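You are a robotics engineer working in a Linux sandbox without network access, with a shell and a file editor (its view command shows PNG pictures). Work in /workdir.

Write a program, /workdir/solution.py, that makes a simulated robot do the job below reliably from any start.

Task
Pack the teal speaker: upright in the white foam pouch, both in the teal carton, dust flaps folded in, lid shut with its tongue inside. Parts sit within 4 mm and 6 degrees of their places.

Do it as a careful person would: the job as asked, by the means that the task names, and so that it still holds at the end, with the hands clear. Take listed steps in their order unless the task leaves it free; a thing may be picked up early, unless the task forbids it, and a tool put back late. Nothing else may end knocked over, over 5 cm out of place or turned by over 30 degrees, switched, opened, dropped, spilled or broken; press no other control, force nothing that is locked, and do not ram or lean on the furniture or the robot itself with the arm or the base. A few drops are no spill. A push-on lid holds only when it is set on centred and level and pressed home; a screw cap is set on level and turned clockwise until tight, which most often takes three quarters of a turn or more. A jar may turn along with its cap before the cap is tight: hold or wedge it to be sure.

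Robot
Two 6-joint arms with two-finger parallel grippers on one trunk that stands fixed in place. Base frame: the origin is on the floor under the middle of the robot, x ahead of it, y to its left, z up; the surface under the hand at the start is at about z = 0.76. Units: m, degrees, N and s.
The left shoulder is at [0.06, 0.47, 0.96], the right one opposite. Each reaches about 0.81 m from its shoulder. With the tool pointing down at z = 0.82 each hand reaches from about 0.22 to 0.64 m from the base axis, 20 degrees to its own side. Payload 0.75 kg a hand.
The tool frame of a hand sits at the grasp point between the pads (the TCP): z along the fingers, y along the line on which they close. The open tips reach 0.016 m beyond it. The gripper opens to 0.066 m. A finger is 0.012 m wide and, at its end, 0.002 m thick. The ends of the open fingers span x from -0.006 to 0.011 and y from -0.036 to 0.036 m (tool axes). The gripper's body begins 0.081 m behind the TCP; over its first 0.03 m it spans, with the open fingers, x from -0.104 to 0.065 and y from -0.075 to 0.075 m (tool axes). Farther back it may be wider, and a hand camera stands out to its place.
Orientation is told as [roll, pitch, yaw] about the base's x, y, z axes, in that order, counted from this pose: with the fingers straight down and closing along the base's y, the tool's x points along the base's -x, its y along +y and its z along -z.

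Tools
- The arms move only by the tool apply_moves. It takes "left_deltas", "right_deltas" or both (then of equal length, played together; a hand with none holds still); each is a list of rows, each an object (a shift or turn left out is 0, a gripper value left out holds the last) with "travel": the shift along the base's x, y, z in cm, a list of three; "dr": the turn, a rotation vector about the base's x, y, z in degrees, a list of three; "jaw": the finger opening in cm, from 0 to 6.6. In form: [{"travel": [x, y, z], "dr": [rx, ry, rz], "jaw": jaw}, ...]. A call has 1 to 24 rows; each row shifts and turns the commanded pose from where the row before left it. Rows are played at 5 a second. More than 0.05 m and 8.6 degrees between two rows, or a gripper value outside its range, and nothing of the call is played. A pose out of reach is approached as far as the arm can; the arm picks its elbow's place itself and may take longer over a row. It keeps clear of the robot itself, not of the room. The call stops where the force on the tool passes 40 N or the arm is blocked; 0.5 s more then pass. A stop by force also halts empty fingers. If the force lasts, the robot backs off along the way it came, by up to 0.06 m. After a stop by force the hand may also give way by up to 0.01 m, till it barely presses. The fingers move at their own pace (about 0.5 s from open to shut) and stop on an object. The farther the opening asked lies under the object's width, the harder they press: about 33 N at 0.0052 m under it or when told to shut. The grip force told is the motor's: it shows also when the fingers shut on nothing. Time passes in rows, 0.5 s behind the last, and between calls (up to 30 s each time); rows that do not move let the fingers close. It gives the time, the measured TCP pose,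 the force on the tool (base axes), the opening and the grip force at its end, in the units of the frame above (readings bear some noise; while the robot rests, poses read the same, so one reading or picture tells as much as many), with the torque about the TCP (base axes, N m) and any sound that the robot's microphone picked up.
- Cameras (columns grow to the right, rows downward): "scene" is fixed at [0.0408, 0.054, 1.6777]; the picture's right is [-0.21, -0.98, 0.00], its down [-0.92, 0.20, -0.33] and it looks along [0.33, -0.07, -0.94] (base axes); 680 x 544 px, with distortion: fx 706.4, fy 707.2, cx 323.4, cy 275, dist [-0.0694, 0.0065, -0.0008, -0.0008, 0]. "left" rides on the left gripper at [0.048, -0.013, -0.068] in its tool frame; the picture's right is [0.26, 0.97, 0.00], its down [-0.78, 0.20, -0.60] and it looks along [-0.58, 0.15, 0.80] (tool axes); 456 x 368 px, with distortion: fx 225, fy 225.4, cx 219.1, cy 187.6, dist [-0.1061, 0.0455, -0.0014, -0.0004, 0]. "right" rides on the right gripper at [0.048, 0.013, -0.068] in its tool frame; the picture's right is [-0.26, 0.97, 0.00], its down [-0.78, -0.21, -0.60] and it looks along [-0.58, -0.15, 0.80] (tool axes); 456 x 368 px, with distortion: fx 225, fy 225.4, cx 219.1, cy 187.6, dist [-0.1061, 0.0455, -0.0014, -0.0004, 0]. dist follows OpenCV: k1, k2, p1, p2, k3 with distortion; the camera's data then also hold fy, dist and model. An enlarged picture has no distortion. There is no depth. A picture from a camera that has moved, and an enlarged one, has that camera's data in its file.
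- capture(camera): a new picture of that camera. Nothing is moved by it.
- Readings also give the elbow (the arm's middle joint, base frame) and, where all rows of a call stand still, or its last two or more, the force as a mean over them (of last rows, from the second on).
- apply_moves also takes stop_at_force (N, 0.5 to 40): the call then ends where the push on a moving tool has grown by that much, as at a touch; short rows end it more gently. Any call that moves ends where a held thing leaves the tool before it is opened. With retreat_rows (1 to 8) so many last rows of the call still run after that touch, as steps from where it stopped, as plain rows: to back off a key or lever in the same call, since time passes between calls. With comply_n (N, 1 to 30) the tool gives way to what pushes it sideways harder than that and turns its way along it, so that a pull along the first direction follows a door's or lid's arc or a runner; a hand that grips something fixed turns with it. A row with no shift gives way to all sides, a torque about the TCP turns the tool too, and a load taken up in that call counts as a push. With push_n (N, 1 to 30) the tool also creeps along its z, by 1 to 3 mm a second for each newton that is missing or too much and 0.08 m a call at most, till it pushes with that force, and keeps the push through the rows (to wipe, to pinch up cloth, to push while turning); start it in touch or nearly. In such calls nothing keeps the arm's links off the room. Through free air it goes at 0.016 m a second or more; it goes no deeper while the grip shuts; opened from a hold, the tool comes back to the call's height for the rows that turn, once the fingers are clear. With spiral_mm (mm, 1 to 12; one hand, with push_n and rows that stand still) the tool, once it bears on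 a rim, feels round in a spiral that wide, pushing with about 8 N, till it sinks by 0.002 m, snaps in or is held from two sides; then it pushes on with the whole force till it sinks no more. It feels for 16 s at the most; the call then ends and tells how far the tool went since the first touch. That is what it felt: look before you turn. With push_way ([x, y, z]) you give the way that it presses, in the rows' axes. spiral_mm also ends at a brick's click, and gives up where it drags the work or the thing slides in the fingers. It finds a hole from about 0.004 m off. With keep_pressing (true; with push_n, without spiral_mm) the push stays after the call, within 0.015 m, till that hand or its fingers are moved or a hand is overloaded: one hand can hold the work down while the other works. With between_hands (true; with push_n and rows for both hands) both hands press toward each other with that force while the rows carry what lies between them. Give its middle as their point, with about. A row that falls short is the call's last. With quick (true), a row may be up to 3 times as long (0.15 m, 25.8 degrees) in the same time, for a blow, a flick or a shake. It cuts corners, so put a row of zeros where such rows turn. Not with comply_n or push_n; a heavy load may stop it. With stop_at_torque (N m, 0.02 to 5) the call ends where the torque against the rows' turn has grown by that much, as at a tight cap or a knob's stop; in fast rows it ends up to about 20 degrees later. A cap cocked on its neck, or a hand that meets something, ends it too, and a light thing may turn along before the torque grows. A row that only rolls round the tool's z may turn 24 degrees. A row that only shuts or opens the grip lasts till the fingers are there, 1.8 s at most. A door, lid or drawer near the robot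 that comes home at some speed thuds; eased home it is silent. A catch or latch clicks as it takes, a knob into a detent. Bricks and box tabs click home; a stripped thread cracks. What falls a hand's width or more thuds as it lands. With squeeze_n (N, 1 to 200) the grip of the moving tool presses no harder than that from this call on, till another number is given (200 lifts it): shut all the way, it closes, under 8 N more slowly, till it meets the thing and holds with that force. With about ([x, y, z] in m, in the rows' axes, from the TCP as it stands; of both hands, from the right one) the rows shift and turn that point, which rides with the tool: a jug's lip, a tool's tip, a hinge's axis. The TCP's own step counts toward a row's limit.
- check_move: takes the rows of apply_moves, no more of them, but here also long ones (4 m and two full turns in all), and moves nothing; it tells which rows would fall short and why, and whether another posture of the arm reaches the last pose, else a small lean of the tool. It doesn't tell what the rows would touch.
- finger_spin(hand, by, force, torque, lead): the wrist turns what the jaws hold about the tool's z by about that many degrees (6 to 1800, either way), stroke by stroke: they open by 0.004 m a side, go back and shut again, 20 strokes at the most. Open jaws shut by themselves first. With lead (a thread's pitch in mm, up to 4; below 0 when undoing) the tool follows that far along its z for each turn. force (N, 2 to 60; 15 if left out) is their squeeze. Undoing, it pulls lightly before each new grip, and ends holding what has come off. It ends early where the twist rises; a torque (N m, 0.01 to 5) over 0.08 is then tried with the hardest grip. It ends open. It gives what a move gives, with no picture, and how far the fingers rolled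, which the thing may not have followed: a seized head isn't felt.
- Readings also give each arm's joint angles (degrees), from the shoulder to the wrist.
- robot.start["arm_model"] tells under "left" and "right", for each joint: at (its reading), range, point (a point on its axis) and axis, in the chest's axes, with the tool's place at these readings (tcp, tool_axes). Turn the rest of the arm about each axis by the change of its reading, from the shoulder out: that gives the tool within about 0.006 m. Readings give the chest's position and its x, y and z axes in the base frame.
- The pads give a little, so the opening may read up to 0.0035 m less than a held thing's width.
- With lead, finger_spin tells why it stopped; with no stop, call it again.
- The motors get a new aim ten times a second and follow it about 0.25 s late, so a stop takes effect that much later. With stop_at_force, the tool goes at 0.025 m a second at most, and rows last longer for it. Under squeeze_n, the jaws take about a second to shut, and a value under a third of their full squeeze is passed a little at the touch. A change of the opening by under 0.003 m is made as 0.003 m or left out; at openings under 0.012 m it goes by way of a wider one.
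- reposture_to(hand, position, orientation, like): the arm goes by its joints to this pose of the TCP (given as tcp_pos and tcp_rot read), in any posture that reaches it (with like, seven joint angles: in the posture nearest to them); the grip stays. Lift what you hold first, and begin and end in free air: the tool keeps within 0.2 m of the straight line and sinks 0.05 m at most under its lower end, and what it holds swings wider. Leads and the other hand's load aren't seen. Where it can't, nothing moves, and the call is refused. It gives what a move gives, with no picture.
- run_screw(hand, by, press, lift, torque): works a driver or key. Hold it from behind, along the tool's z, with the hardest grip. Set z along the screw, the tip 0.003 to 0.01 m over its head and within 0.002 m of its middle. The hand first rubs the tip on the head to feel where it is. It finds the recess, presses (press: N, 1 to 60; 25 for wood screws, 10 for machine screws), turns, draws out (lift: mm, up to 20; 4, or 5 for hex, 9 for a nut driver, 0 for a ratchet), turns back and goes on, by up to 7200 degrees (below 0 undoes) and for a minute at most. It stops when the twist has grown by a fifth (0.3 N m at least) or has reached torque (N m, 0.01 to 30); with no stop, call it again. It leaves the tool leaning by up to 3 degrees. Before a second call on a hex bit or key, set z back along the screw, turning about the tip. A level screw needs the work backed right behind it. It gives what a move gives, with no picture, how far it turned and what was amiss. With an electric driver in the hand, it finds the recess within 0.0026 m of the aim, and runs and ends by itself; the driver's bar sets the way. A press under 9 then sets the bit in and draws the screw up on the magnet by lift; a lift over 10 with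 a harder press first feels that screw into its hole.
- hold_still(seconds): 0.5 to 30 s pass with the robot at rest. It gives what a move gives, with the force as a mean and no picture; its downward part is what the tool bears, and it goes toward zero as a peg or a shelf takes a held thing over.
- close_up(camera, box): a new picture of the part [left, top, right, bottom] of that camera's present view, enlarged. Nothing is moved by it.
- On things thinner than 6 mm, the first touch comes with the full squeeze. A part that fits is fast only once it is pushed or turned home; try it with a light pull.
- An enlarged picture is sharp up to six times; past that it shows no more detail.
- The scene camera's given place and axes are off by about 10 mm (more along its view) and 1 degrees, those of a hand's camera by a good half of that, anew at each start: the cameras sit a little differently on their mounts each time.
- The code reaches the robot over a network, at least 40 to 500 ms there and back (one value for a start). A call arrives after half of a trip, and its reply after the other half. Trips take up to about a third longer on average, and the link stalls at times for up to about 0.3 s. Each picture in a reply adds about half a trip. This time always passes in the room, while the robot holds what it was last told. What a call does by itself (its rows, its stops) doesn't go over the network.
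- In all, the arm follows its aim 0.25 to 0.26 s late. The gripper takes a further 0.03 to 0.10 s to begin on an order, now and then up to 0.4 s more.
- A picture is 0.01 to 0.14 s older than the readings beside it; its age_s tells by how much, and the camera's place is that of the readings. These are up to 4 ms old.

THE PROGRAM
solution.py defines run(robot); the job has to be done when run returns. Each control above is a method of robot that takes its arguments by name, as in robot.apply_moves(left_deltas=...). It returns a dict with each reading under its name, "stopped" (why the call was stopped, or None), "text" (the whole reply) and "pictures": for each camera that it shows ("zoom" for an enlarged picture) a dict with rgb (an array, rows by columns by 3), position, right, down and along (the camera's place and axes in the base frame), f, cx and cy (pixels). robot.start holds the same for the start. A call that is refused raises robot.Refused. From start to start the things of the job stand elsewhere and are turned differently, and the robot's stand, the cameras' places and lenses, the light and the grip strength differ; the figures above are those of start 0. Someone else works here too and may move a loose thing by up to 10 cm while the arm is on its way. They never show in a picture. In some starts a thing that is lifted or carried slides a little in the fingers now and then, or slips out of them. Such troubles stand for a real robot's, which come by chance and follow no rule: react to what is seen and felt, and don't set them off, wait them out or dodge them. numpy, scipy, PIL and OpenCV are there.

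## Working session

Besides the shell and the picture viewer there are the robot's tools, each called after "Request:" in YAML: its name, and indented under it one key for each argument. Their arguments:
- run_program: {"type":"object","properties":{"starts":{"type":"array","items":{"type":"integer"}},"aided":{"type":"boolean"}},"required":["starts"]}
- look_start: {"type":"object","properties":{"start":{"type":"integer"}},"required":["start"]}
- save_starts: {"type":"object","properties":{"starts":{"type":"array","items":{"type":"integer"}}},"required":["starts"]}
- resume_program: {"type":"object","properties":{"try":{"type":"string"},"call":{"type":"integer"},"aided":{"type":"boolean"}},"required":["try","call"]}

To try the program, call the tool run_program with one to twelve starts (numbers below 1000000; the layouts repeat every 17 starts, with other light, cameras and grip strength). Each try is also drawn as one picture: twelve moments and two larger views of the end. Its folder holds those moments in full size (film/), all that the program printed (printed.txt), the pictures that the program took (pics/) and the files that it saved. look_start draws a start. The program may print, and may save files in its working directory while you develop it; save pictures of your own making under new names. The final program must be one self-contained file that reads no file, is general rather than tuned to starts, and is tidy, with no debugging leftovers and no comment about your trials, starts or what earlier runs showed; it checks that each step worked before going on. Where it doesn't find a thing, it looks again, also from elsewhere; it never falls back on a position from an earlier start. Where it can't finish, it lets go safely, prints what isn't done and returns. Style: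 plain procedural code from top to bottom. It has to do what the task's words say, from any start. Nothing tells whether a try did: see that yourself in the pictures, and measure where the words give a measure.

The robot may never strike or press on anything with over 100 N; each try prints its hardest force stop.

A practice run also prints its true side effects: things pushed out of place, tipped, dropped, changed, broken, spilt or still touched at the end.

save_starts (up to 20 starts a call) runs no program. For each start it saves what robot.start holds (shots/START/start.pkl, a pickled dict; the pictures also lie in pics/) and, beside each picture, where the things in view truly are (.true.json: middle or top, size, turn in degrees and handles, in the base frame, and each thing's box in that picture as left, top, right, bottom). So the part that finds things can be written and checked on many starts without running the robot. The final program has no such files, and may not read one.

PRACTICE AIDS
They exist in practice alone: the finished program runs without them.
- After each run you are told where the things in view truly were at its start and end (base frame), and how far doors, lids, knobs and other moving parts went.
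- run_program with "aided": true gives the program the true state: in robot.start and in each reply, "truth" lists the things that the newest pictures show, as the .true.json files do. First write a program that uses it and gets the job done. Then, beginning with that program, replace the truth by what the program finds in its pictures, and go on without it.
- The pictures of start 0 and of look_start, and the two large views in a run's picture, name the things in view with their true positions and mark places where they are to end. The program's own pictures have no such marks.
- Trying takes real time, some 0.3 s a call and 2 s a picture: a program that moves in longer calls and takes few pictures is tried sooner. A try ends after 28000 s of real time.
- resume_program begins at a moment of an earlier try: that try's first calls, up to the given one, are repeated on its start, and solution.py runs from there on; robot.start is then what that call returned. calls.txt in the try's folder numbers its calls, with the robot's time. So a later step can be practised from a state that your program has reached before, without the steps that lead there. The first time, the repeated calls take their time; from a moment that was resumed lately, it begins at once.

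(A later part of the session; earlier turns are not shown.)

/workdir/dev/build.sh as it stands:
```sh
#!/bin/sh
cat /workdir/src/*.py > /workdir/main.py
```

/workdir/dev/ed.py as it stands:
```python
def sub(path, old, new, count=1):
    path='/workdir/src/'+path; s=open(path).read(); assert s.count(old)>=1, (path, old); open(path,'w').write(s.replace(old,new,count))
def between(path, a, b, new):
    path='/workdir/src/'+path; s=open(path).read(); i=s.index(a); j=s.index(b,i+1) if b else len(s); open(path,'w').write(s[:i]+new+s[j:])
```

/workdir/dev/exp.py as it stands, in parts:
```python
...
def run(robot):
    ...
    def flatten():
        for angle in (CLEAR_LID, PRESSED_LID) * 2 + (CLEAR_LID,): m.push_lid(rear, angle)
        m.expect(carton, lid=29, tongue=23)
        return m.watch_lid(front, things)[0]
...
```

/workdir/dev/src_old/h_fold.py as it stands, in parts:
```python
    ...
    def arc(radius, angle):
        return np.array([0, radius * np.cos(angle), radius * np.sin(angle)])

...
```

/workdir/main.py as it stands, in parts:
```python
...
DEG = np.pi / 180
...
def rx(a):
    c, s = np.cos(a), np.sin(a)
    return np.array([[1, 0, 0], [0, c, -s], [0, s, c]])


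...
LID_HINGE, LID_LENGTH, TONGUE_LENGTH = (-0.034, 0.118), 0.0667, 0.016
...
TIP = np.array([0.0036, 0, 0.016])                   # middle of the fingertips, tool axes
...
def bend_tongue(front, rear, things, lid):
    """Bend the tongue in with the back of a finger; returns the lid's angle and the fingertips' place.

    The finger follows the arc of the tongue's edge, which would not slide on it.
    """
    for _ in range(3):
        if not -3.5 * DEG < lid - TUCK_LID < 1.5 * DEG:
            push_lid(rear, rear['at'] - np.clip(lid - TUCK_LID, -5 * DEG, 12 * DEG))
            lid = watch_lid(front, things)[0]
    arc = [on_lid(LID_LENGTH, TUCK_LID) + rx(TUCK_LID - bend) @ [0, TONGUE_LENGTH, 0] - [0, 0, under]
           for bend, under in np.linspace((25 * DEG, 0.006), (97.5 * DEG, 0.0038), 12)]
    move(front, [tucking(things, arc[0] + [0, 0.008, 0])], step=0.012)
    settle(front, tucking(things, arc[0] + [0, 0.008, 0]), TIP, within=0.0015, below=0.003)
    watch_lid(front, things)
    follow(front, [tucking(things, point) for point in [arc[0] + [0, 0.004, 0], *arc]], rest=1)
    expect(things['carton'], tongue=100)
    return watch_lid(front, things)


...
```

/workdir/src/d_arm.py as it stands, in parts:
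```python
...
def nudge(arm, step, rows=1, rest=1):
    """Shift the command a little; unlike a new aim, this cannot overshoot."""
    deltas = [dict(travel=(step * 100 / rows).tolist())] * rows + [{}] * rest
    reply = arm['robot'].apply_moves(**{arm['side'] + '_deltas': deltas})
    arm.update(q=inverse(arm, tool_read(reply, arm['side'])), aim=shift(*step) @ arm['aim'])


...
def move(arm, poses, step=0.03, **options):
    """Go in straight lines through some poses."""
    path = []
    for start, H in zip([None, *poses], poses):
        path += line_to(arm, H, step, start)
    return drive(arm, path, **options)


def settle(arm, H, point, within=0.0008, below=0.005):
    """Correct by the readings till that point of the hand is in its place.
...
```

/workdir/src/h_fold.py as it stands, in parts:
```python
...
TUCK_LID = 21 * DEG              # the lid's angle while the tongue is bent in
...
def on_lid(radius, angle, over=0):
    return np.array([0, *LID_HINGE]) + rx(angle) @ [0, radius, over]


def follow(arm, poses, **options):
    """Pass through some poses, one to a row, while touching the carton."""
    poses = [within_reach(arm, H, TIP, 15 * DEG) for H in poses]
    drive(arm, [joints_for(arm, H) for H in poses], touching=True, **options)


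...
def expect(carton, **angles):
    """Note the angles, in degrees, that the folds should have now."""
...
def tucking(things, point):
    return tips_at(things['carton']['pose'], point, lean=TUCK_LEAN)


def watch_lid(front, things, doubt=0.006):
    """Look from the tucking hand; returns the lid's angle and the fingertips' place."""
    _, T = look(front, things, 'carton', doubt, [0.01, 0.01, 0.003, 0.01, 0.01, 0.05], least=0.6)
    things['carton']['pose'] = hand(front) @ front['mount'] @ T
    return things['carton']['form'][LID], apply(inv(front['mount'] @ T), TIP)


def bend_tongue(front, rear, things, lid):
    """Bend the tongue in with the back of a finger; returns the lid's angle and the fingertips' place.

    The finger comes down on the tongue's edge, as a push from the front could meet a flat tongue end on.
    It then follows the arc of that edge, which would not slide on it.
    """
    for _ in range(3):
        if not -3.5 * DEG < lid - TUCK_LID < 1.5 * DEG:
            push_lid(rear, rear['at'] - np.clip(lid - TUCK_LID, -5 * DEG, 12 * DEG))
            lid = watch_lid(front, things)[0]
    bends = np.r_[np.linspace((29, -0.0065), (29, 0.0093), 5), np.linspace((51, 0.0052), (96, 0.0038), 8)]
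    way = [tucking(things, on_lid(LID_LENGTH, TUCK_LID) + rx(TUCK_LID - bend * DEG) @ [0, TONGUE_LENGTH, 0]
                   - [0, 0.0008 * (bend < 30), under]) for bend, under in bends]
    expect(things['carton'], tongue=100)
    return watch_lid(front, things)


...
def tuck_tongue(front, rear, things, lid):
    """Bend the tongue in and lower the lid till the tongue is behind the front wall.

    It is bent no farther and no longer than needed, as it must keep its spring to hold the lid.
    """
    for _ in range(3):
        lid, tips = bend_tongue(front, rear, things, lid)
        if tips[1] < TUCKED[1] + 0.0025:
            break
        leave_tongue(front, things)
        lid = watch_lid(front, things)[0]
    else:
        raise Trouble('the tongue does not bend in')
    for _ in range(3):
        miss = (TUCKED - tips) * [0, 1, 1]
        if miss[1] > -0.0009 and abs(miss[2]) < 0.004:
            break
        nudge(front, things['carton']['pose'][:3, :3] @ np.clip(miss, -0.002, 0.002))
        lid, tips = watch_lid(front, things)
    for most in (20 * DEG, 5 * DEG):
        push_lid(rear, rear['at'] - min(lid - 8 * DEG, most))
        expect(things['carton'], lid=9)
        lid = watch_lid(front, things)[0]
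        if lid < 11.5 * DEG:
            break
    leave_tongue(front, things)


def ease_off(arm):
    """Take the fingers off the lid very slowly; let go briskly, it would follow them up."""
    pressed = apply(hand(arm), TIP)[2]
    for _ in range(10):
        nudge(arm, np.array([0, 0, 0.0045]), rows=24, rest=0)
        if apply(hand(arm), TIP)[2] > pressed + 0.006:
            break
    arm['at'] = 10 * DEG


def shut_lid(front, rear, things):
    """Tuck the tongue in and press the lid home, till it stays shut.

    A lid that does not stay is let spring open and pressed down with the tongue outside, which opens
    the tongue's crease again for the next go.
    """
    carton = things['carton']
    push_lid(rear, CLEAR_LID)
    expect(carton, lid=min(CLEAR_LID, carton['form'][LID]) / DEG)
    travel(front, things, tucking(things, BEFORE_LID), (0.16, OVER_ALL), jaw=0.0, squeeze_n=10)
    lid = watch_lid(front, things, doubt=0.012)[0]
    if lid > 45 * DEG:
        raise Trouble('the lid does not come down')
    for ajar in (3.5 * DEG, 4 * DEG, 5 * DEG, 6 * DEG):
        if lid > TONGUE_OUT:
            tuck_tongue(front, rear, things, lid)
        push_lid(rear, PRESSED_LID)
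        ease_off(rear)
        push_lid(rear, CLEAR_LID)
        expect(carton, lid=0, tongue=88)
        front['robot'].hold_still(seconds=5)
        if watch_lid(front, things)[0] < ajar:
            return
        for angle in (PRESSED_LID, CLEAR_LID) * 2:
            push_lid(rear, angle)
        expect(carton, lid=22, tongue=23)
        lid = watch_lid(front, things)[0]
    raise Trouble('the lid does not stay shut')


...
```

```bash
cd /workdir && python - <<'EOF'
import sys; sys.path.insert(0,'dev')
from ed import *
between('h_fold.py', "    bends = np.r_[", "    expect(things['carton'], tongue=100)", '''    arc = [on_lid(LID_LENGTH, TUCK_LID) + rx(TUCK_LID - bend) @ [0, TONGUE_LENGTH, 0] - [0, 0, under]
           for bend, under in np.linspace((51 * DEG, 0.0052), (96 * DEG, 0.0038), 8)]
    descent = [arc[0] + [0, 0.0011, up] for up in np.linspace(0.018, 0.002, 5)]
    move(front, [tucking(things, descent[0])], step=0.012)
    settle(front, tucking(things, descent[0]), TIP, within=0.0015, below=0.003)
    watch_lid(front, things)
    follow(front, [tucking(things, point) for point in descent[1:] + arc], rest=1)
''')
sub('h_fold.py', "miss[1] > -0.0009", "miss[1] > -0.0005")
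sub('h_fold.py', "np.array([0, 0, 0.0045])", "np.array([0, 0, 0.0048])")
sub('h_fold.py', "for ajar in (3.5 * DEG, 4 * DEG, 5 * DEG, 6 * DEG):", "for ajar in np.array([4.5, 5, 5.5, 6.5]) * DEG:")
sub('h_fold.py', "expect(carton, lid=22, tongue=23)", "expect(carton, lid=29, tongue=23)")
sub('d_arm.py', '''"""Shift the command a little; unlike a new aim, this cannot overshoot."""
''', '''"""Shift the command a little; unlike a new aim, this cannot overshoot. Rows go by tenths of a millimetre."""
    step = rows * np.round(step / rows, 4)
''')
EOF
sh dev/build.sh; cat dev/mock.py | head -150
```

```text
"""A kinematic stand-in for the simulator: renders the program's own meshes. For logic tests only."""
import sys, json, pickle, copy; sys.path.insert(0, '/workdir')
import numpy as np, cv2
import main as m
from main import *
COL = {DARK: (35, 35, 38), SHADE: (120, 120, 118), WHITE: (235, 235, 230), TEAL: (10, 170, 165)}
N = {'teal carton': 'carton', 'white foam pouch': 'pouch', 'teal speaker': 'speaker'}
def render(meshes, view, f, cx, cy, size, edge):
    w, h = size; S = 2; img = np.zeros((h*S, w*S, 3), np.uint8); img[:] = (150, 120, 80); zb = np.zeros((h*S, w*S), np.float32)
    table = slab(rect(edge, 0.9, -0.7, 0.7), TABLE-0.02, TABLE, [DARK]*3)
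    u, v = np.meshgrid((np.arange(w*S)-(S-1)/2)/S, (np.arange(h*S)-(S-1)/2)/S)
    d = np.stack([(u-cx)/f, (v-cy)/f, np.ones_like(u)], -1).astype(np.float32) @ np.float32(view[:3, :3].T)
    t = (TABLE-view[2, 3])/np.minimum(d[..., 2], -1e-6); img[view[0, 3]+t*d[..., 0] > edge] = (48, 46, 46)
    mesh = moved(join(meshes), inv(view)); C = mesh['V'][mesh['F']]
    for c, col in zip(C, mesh['C']):
        vol = np.linalg.det(c)
        if vol >= 0 or c[:, 2].max() < 0.005: continue
        if c[:, 2].min() < 0.003: x0, y0, x1, y1 = 0, 0, w*S, h*S
        else:
            p = (c[:, :2]/c[:, 2:]*f+[cx, cy])*S
            x0, y0 = np.maximum(p.min(0)-2, 0).astype(int); x1, y1 = np.minimum(p.max(0)+3, [w*S, h*S]).astype(int)
        if x1 <= x0 or y1 <= y0: continue
        X, Y = np.float32((u[0, x0:x1]-cx)/f)[None], np.float32((v[y0:y1, 0]-cy)/f)[:, None]
        e = [np.cross(c[i], c[i-1]) for i in range(3)]; a, b, cc = (np.float32(k[0])*X+np.float32(k[1])*Y+np.float32(k[2]) for k in e)
        near = (a+b+cc)/np.float32(-vol); ok = (a >= 0) & (b >= 0) & (cc >= 0) & (near > zb[y0:y1, x0:x1])
        zb[y0:y1, x0:x1][ok] = near[ok]; img[y0:y1, x0:x1][ok] = (12, 12, 12) if col == 99 else COL[col]
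    return cv2.resize(img, (w, h), interpolation=cv2.INTER_AREA)
class Mock:
    class Refused(Exception): pass
    def __init__(s, layout, hook=None, edge=0.2):
        s.start = pickle.load(open(f'/workdir/shots/{layout}/start.pkl', 'rb')); s.hook = hook; s.edge = edge
        s.pose = {N[t['name']]: frame(rz(t['yaw']*DEG), [*t['centre'][:2], TABLE]) for t in json.load(open(f'/workdir/shots/{layout}/pics/000_scene.true.json'))['things'] if t['name'] in N}
        s.folds = OPEN_FOLDS.copy(); s.inside = {}; s.clock = 0; s.n = 0; s.held = {}; s.events = []
        s.tool = {k: tool_read(s.start, k) for k in ('left', 'right')}; s.gap = {k: WIDE for k in s.tool}
        s.given = {k: inv(s.tool[k]) @ camera_of(s.start['pictures'][k]) for k in s.tool}
        s.mount = {k: s.given[k] @ shift(0.004, -0.003, 0.002) for k in s.tool}
        s.arm = {k: new_arm(s, k) for k in s.tool}
        s.cmd = {k: a['aim'].copy() for k, a in s.arm.items()}; s.q = {k: a['q'].copy() for k, a in s.arm.items()}; s.rng = np.random.default_rng(layout); s.noise = {k: (np.eye(4), np.eye(4)) for k in s.arm}
        for p in s.start['pictures'].values(): p.pop('dist', None); p.pop('fy', None)
    def place(s, n, T):
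        for k, c in s.inside.items():
            if c == n: s.place(k, T @ inv(s.pose[n]) @ s.pose[k])
        s.pose[n] = T
    def reply(s, **k):
        r = dict(stopped=None, text='', clock=round(s.clock, 1), **k); s.n += 1
        for side, T in s.tool.items():
            r[side+'_tcp_pos'] = T[:3, 3].round(4).tolist(); r[side+'_tcp_rot'] = Rotation.from_matrix(T[:3, :3] @ DOWN).as_euler('xyz', degrees=True).round(1).tolist()
            r[side+'_grip_width'] = s.gap[side]; r[side+'_force'] = [0, 0, 0]
        r['truth'] = [dict(name=k, centre=(s.pose[n][:3, 3]+[0, 0, HEIGHT[n]/2]).tolist(), size=[0, 0, HEIGHT[n]], yaw=round(yaw_of(s.pose[n])/DEG), tilt=round(tilt_of(s.pose[n])/DEG)) for k, n in N.items()]
        if s.hook: s.hook(s)
        return r
    def drop(s, side):
        n, _ = s.held.pop(side); T = s.pose[n]; z = TABLE
        for c in ('pouch', 'carton'):
            if c != n and s.inside.get(c) != n and norm((s.pose[c]-T)[:2, 3]) < 0.02 and n != 'carton' and n not in s.inside:
                s.inside[n] = c; z = s.pose[c][2, 3]+SEAT
        s.events.append(f'{n} falls {(T[2,3]-z)*1000:.0f} into {s.inside.get(n)}'); s.place(n, frame(rz(yaw_of(T)), [*T[:2, 3], z]))
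    def apply_moves(s, left_deltas=None, right_deltas=None, **k):
        for side, rows in (('left', left_deltas), ('right', right_deltas)):
            if any('travel' in row for row in rows or []): s.noise[side] = shift(*s.rng.normal(0, 0.0005, 3)), frame(turn(s.rng.normal(0, 0.12*DEG, 3)))
            noise, spin = s.noise[side]
            for row in rows or []:
                t, d = np.array(row.get('travel', [0, 0, 0]))/100, np.array(row.get('dr', [0, 0, 0]))*DEG
                assert len(rows) <= 24 and norm(t) <= 0.05 and norm(d) <= 8.6*DEG and 0 <= row.get('jaw', 1) <= 6.6000001
                s.cmd[side] = frame(turn(d) @ s.cmd[side][:3, :3], s.cmd[side][:3, 3]+t); s.clock += 0.2
                qc = inverse(s.arm[side], noise @ s.cmd[side] @ spin)-SAG; P = np.array([.3, .75, .45, .12, .13, .28])*DEG
                if qc[2] < 13*DEG or (np.abs(qc[[3, 5]]) > 175*DEG).any(): s.events.append(f'limit {np.round(qc/DEG)}')
                s.q[side] = np.clip(s.q[side], qc-P, qc+P)+s.rng.normal(0, 0.03*DEG, 6); T = s.tool[side] = forward(s.arm[side], s.q[side])
                if side in s.held: s.place(s.held[side][0], T @ s.held[side][1])
                if 'jaw' in row:
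                    if side in s.held:
                        if row['jaw']/100 > s.gap[side]: s.drop(side); s.gap[side] = row['jaw']/100
                    else:
                        s.gap[side] = row['jaw']/100
                        for n in ('pouch', 'speaker'):
                            p = apply(inv(s.pose[n]) @ T, TIP)
                            if row['jaw'] < 5 and abs(p[0]) < 0.03 and abs(p[1]) < 0.008 and 0.03 < p[2] < HEIGHT[n]-0.004 and side not in s.held:
                                s.held[side] = (n, inv(T) @ s.pose[n]); s.gap[side] = 2*HALF_SIZE[n][1]; s.inside.pop(n, None)
                        p = apply(inv(s.pose['carton']) @ T, TIP)
                        if row['jaw'] < 0.3 and side not in s.held and abs(p[0]) < 0.03 and abs(p[1]-0.034) < 0.008 and 0.09 < p[2] < 0.112 and T[2, 2] < -0.9:
                            s.held[side] = ('carton', inv(T) @ s.pose['carton']); s.gap[side] = 0.001
                s.touch(side)
        s.clock += 0.6
        return s.reply()
    def touch(s, side):
        if side in s.held or s.tool[side][2, 3] > 0.99: return
        C = inv(s.pose['carton']) @ s.tool[side]; mid = apply(C, TIP)
        if side == 'left' and s.gap[side] < 0.002 and s.folds[LID] > 80*DEG and norm(mid - on_lid(LID_LENGTH, s.folds[LID])) < 0.016:
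            a = np.arctan2(mid[2]-0.002-LID_HINGE[1], mid[1]-LID_HINGE[0]); s.folds[LID] = a; s.folds[TONGUE] = 52*DEG; s.pinch = True; return
        if getattr(s, 'pinch', False) and side == 'left': s.pinch = False; s.folds[LID] = 105*DEG
        for sign in (1, -1):
            tip = apply(C, TIP+[0, sign*s.gap[side]/2, 0])
            for i, (y, z, x, L) in enumerate([(FLAP_HINGE[0]-tip[0], tip[2]-FLAP_HINGE[1], tip[1], FLAP_LENGTH), (FLAP_HINGE[0]+tip[0], tip[2]-FLAP_HINGE[1], tip[1], FLAP_LENGTH), (tip[1]-LID_HINGE[0], tip[2]-0.005-LID_HINGE[1], tip[0], LID_LENGTH)]):
                a = np.arctan2(z, y)
                if (i == 2) == (side == 'right') and abs(x) < 0.03 and 0.015 < np.hypot(y, z) < L and 0 < s.folds[i]-a < 45*DEG:
                    s.folds[i] = max(a, 42*DEG if i < 2 and s.gap[side] < 0.05 else 0)
                    if i == 2 and a < 12*DEG: s.folds[TONGUE] = 88*DEG
                    if i == 2: s.folds[:2] = np.minimum(s.folds[:2], s.folds[2]*0.3 if a < 50*DEG else 9)
    def picture(s, camera, box=None):
        lens = s.start['pictures'][camera]; h, w = lens['rgb'].shape[:2]
        told = camera_of(lens) if camera == 'scene' else s.tool[camera] @ s.given[camera]
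        view = told @ shift(0.004, -0.003, 0.005) if camera == 'scene' else s.tool[camera] @ s.mount[camera]
        box = box or [0, 0, w, h]; k = min(w/(box[2]-box[0]), h/(box[3]-box[1]), 6); size = (int((box[2]-box[0])*k), int((box[3]-box[1])*k))
        f, cx, cy = lens['f']*k, (lens['cx']-box[0])*k, (lens['cy']-box[1])*k
        meshes = [moved(speaker_mesh(), s.pose['speaker']), moved(pouch_mesh([0.92 if any(h[0] == 'pouch' for h in s.held.values()) else 1]), s.pose['pouch']), moved(carton_mesh(s.folds), s.pose['carton'])]
        for side in s.tool: g = fingers_mesh([s.gap[side]]); meshes.append(moved(dict(g, C=g['C']*0+99), s.tool[side]))
        s.clock += 0.1
        return dict(rgb=render(meshes, view, f, cx, cy, size, s.edge), position=told[:3, 3], right=told[:3, 0], down=told[:3, 1], along=told[:3, 2], f=f, cx=cx, cy=cy)
    def capture(s, camera): return s.reply(pictures={camera: s.picture(camera)})
    def close_up(s, camera, box): return s.reply(pictures={'zoom': s.picture(camera, box)})
    def hold_still(s, seconds): return s.reply()
    def report(s):
        six = lambda T: (to_six(T)*np.repeat([1000, 1/DEG], 3)).round(1)[[0, 1, 2, 5]].tolist()
        return f"t={s.clock:.0f} calls={s.n} {s.events} spe {six(inv(s.pose['pouch']) @ s.pose['speaker'])} pou {six(inv(s.pose['carton']) @ s.pose['pouch'])} folds {(s.folds/DEG).round()}"
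if __name__ == '__main__':
    import os; os.makedirs('/tmp/mock', exist_ok=True); os.chdir('/tmp/mock'); sys.path.insert(0, '/workdir/dev'); import dbg
    for layout in map(int, sys.argv[1:]):
        r = Mock(layout); m.run(dbg.Proxy(r)); print(layout, r.report())
```

```bash
cd /workdir && cat solution.py && cat dev/sol_dbg.py && ls dev && wc -l main.py
```

```text
import sys; sys.path.insert(0, '/workdir/dev')
from exp import run
import sys, os; sys.path.insert(0, '/workdir/dev')
import dbg
def run(robot):
    dbg.S['limit'] = 900
    try: dbg.m.run(dbg.Proxy(robot))
    except dbg.TimeUp: print('time up')
    dbg.log('END', dbg.state(), dbg.now())
__pycache__
ba.py
build.sh
dbg.py
drop_an.py
ed.py
exp.py
f.sh
find_test.py
fing.py
fing2.py
fing3.py
form_eval.py
form_test.py
inhand_an.py
kin.py
lib.py
lid.sh
lid_an.py
main_042.py
main_053.py
main_054.py
main_055.py
main_057.py
main_060.py
main_061.py
main_old.py
mock.py
mock_sol.py
mont.py
mv_an.py
off.py
plan_rand.py
plan_test.py
probe_an.py
rel_an.py
rim_test.py
seat_test.py
show.sh
sol_dbg.py
sol_fold1.py
sol_peek.py
src_old
sum.py
t1.py
tilt_an.py
topview.py
tuck2.py
tuck_an.py
vis.py
1683 main.py
```

```bash
cd /workdir && cat src/h_fold.py
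```

```text
# ---------------------------------------------------------------- shutting the carton
# The carton stands with its front towards the left arm. The right arm works from behind it.
# Places in this part are in the carton's frame.

LAP = 0.012                      # how far a fingertip reaches past the free edge that it pushes
STROKE_GAP = 0.036
TUCK_LEAN = 28 * DEG             # the back of a finger then stands nearly upright
TUCK_LID = 21 * DEG              # the lid's angle while the tongue is bent in
TUCKED = np.array([0, 0.0337, 0.1215])    # the fingertips' place that holds the tongue just inside the wall
BEFORE_LID = np.array([0, 0.065, 0.147])
CLEAR_LID, PRESSED_LID = 26 * DEG, -6 * DEG    # the pushing hand's places on the lid's arc
TONGUE_OUT = 14 * DEG            # a lid that stands higher has its tongue outside
UNFOLDED = 35                    # the tongue's angle in degrees, once its crease is opened


def tips_at(place, point, yaw=0, lean=0):
    """The hand's pose with its fingertips at a point, turned by yaw and leaned to the carton's front."""
    return place @ frame(rx(-lean) @ rz(yaw) @ DOWN, point) @ frame(p=-TIP)


def on_lid(radius, angle, over=0):
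    return np.array([0, *LID_HINGE]) + rx(angle) @ [0, radius, over]


def follow(arm, poses, **options):
    """Pass through some poses, one to a row, while touching the carton."""
    poses = [within_reach(arm, H, TIP, 15 * DEG) for H in poses]
    drive(arm, [joints_for(arm, H) for H in poses], touching=True, **options)


def approach(arm, things, H, away, jaw):
    """Go to the pose H by way of a pose that far away from it."""
    H = within_reach(arm, H, TIP, 15 * DEG)
    travel(arm, things, lifted(arm, shift(*away) @ H, 0), OVER_ALL + np.array([0, 0.03, 0.06]), jaw=jaw)
    move(arm, [H], step=0.02)
    settle(arm, H, TIP, within=0.0025, below=0.003)


def expect(carton, **angles):
    """Note the angles, in degrees, that the folds should have now."""
    folds = carton['form'].copy()
    for part, angle in angles.items():
        folds[{'flaps': list(FLAPS), 'lid': LID, 'tongue': TONGUE}[part]] = angle * DEG
    reshape(carton, folds)
    carton['touches'] += 1


def fold_flap(arm, things, part):
    """Get behind a dust flap with the inside of one finger, lift it over and press it down."""
    carton, end = things['carton'], (1, -1)[part]
    start = max(carton['form'][part] + 3 * DEG, np.pi / 2)
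    way = [(FLAP_LENGTH * np.cos(a), FLAP_LENGTH * np.sin(a) - LAP - 0.01 * (a - np.pi / 2))
           for a in np.arange(start, np.pi / 2, -7.5 * DEG)]
    way += [(FLAP_LENGTH - LAP) * np.array([np.cos(a), np.sin(a)]) for a in np.r_[90:10:-7.5, 9, 5, 2, 0] * DEG]
    way = [(way[0][0] - 0.008, way[0][1]), *way]
    poses = [tips_at(carton['pose'], [end * (FLAP_HINGE[0] - inward - STROKE_GAP / 2), -0.004, FLAP_HINGE[1] + up],
                     -np.pi / 2) for inward, up in way]
    approach(arm, things, poses[0], (0, 0, 0.04), STROKE_GAP)
    follow(arm, poses[1:], rest=3)
    move(arm, [lifted(arm, hand(arm), HEIGHT['carton'] + 0.04)], step=0.015)


def raise_lid(arm, things):
    """Pinch the tongue and swing the lid up by it.

    This also opens the tongue's crease, so that the tongue will press on the front wall and hold the lid.
    """
    carton = things['carton']
    poses = [tips_at(carton['pose'], on_lid(LID_LENGTH, angle), lean=20 * DEG) @ shift(z=-0.0035)
             for angle in np.linspace(carton['form'][LID], 85 * DEG, 15)]
    approach(arm, things, poses[0], -0.035 * poses[0][:3, 2], 0.026)
    set_jaw(arm, 0, squeeze_n=3)
    follow(arm, poses[1:], rest=9)
    set_jaw(arm, 0.05)
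    expect(carton, lid=105, tongue=UNFOLDED)
    move(arm, [drawn_back(arm, 0.05)])


def pusher_pose(place, angle):
    return tips_at(place, on_lid(0.048, angle, 0.005), np.pi / 2, -60 * DEG)


def push_lid(arm, angle):
    """Take the shut fingers along the lid's arc to that angle."""
    angles = np.linspace(arm['at'], angle, int(abs(arm['at'] - angle) / (4 * DEG)) + 2)[1:]
    follow(arm, [pusher_pose(arm['carton'], a) for a in angles])
    arm['at'] = angle


def get_behind_lid(arm, things):
    """Bring the pushing hand to the outside of the lid; it keeps its own measure of the carton."""
    carton = things['carton']
    pose, form = carton['pose'], carton['form']
    view_from_above(arm, things, 'carton', yaw_of(pose) + np.pi / 2, doubt=0.03)
    arm.update(carton=carton['pose'], at=max(form[LID] + 14 * DEG, 45 * DEG))
    approach(arm, things, pusher_pose(arm['carton'], arm['at']), (0, -0.06, 0.025), 0.0)
    carton['pose'] = pose
    reshape(carton, form)


def lower_lid(front, rear, things):
    """Hold both dust flaps down while the lid comes over them; sprung up, they would jam it."""
    def holding(y, rise):
        return tips_at(things['carton']['pose'], [0, y, 0.1205 + rise], -np.pi / 2, 60 * DEG)

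    approach(front, things, holding(0.015, 0.032), (0, 0.085, 0.03), WIDE)
    move(front, [holding(0.015, 0)], step=0.012, touching=True)
    push_lid(rear, 46 * DEG)
    expect(things['carton'], flaps=5, lid=46)
    move(front, [holding(0.05, 0.008), holding(0.08, 0.012), holding(0.11, 0.05)], step=0.015)


def tucking(things, point):
    return tips_at(things['carton']['pose'], point, lean=TUCK_LEAN)


def watch_lid(front, things, doubt=0.006):
    """Look from the tucking hand; returns the lid's angle and the fingertips' place."""
    _, T = look(front, things, 'carton', doubt, [0.01, 0.01, 0.003, 0.01, 0.01, 0.05], least=0.6)
    things['carton']['pose'] = hand(front) @ front['mount'] @ T
    return things['carton']['form'][LID], apply(inv(front['mount'] @ T), TIP)


def bend_tongue(front, rear, things, lid):
    """Bend the tongue in with the back of a finger; returns the lid's angle and the fingertips' place.

    The finger comes down on the tongue's edge, as a push from the front could meet a flat tongue end on.
    It then follows the arc of that edge, which would not slide on it.
    """
    for _ in range(3):
        if not -3.5 * DEG < lid - TUCK_LID < 1.5 * DEG:
            push_lid(rear, rear['at'] - np.clip(lid - TUCK_LID, -5 * DEG, 12 * DEG))
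            lid = watch_lid(front, things)[0]
    arc = [on_lid(LID_LENGTH, TUCK_LID) + rx(TUCK_LID - bend) @ [0, TONGUE_LENGTH, 0] - [0, 0, under]
           for bend, under in np.linspace((51 * DEG, 0.0052), (96 * DEG, 0.0038), 8)]
    descent = [arc[0] + [0, 0.0011, up] for up in np.linspace(0.018, 0.002, 5)]
    move(front, [tucking(things, descent[0])], step=0.012)
    settle(front, tucking(things, descent[0]), TIP, within=0.0015, below=0.003)
    watch_lid(front, things)
    follow(front, [tucking(things, point) for point in descent[1:] + arc], rest=1)
    expect(things['carton'], tongue=100)
    return watch_lid(front, things)


def leave_tongue(front, things):
    move(front, [tucking(things, TUCKED + [0, 0.012, 0.002]), tucking(things, BEFORE_LID)], step=0.008)


def tuck_tongue(front, rear, things, lid):
    """Bend the tongue in and lower the lid till the tongue is behind the front wall.

    It is bent no farther and no longer than needed, as it must keep its spring to hold the lid.
    """
    for _ in range(3):
        lid, tips = bend_tongue(front, rear, things, lid)
        if tips[1] < TUCKED[1] + 0.0025:
            break
        leave_tongue(front, things)
        lid = watch_lid(front, things)[0]
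    else:
        raise Trouble('the tongue does not bend in')
    for _ in range(3):
        miss = (TUCKED - tips) * [0, 1, 1]
        if miss[1] > -0.0005 and abs(miss[2]) < 0.004:
            break
        nudge(front, things['carton']['pose'][:3, :3] @ np.clip(miss, -0.002, 0.002))
        lid, tips = watch_lid(front, things)
    for most in (20 * DEG, 5 * DEG):
        push_lid(rear, rear['at'] - min(lid - 8 * DEG, most))
        expect(things['carton'], lid=9)
        lid = watch_lid(front, things)[0]
        if lid < 11.5 * DEG:
            break
    leave_tongue(front, things)


def ease_off(arm):
    """Take the fingers off the lid very slowly; let go briskly, it would follow them up."""
    pressed = apply(hand(arm), TIP)[2]
    for _ in range(10):
        nudge(arm, np.array([0, 0, 0.0048]), rows=24, rest=0)
        if apply(hand(arm), TIP)[2] > pressed + 0.006:
            break
    arm['at'] = 10 * DEG


def shut_lid(front, rear, things):
    """Tuck the tongue in and press the lid home, till it stays shut.

    A lid that does not stay is let spring open and pressed down with the tongue outside, which opens
    the tongue's crease again for the next go.
    """
    carton = things['carton']
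    push_lid(rear, CLEAR_LID)
    expect(carton, lid=min(CLEAR_LID, carton['form'][LID]) / DEG)
    travel(front, things, tucking(things, BEFORE_LID), (0.16, OVER_ALL), jaw=0.0, squeeze_n=10)
    lid = watch_lid(front, things, doubt=0.012)[0]
    if lid > 45 * DEG:
        raise Trouble('the lid does not come down')
    for ajar in np.array([4.5, 5, 5.5, 6.5]) * DEG:
        if lid > TONGUE_OUT:
            tuck_tongue(front, rear, things, lid)
        push_lid(rear, PRESSED_LID)
        ease_off(rear)
        push_lid(rear, CLEAR_LID)
        expect(carton, lid=0, tongue=88)
        front['robot'].hold_still(seconds=5)
        if watch_lid(front, things)[0] < ajar:
            return
        for angle in (PRESSED_LID, CLEAR_LID) * 2:
            push_lid(rear, angle)
        expect(carton, lid=29, tongue=23)
        lid = watch_lid(front, things)[0]
    raise Trouble('the lid does not stay shut')


def shut_carton(arms, things):
    """Make the folds that are still to be made, and look at the carton after each."""
    (front, rear), carton = arms, things['carton']
    view_from_above(front, things, 'carton', yaw_of(carton['pose']), doubt=0.03)
    for _ in range(3):
        flaps = [part for part in FLAPS if carton['form'][part] > 70 * DEG]
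        if not flaps or carton['form'][LID] < 75 * DEG:
            break
        for part in flaps:
            fold_flap(front, things, part)
        expect(carton, flaps=42)
        view_from_above(front, things, 'carton', yaw_of(carton['pose']) + np.pi / 2)
    else:
        raise Trouble('the dust flaps do not stay folded')
    if carton['form'][LID] > 120 * DEG:
        raise_lid(front, things)
        view_from_above(front, things, 'carton', yaw_of(carton['pose']))
        if carton['form'][LID] > 120 * DEG:
            raise Trouble('the lid was not raised')
    park(front)
    get_behind_lid(rear, things)
    if carton['form'][LID] > 58 * DEG:
        lower_lid(front, rear, things)
    shut_lid(front, rear, things)
```

```bash
cd /workdir && sh dev/build.sh && cp dev/sol_dbg.py solution.py && timeout 500 python dev/mock.py 3 2>&1 | tail -8
```

```text
The pouch was last seen 0.6 mm from its place.
The speaker was last seen 1.3 mm from its place.
The speaker is packed and the carton is shut.
3 t=286 calls=167 ['speaker falls 23 into pouch', 'pouch falls -2 into None', 'pouch falls 52 into carton'] spe [1.2, 0.5, 4.0, 0.0] pou [-0.1, -0.5, 4.0, 0.1] folds [ 0.  0.  0. 88.]
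```

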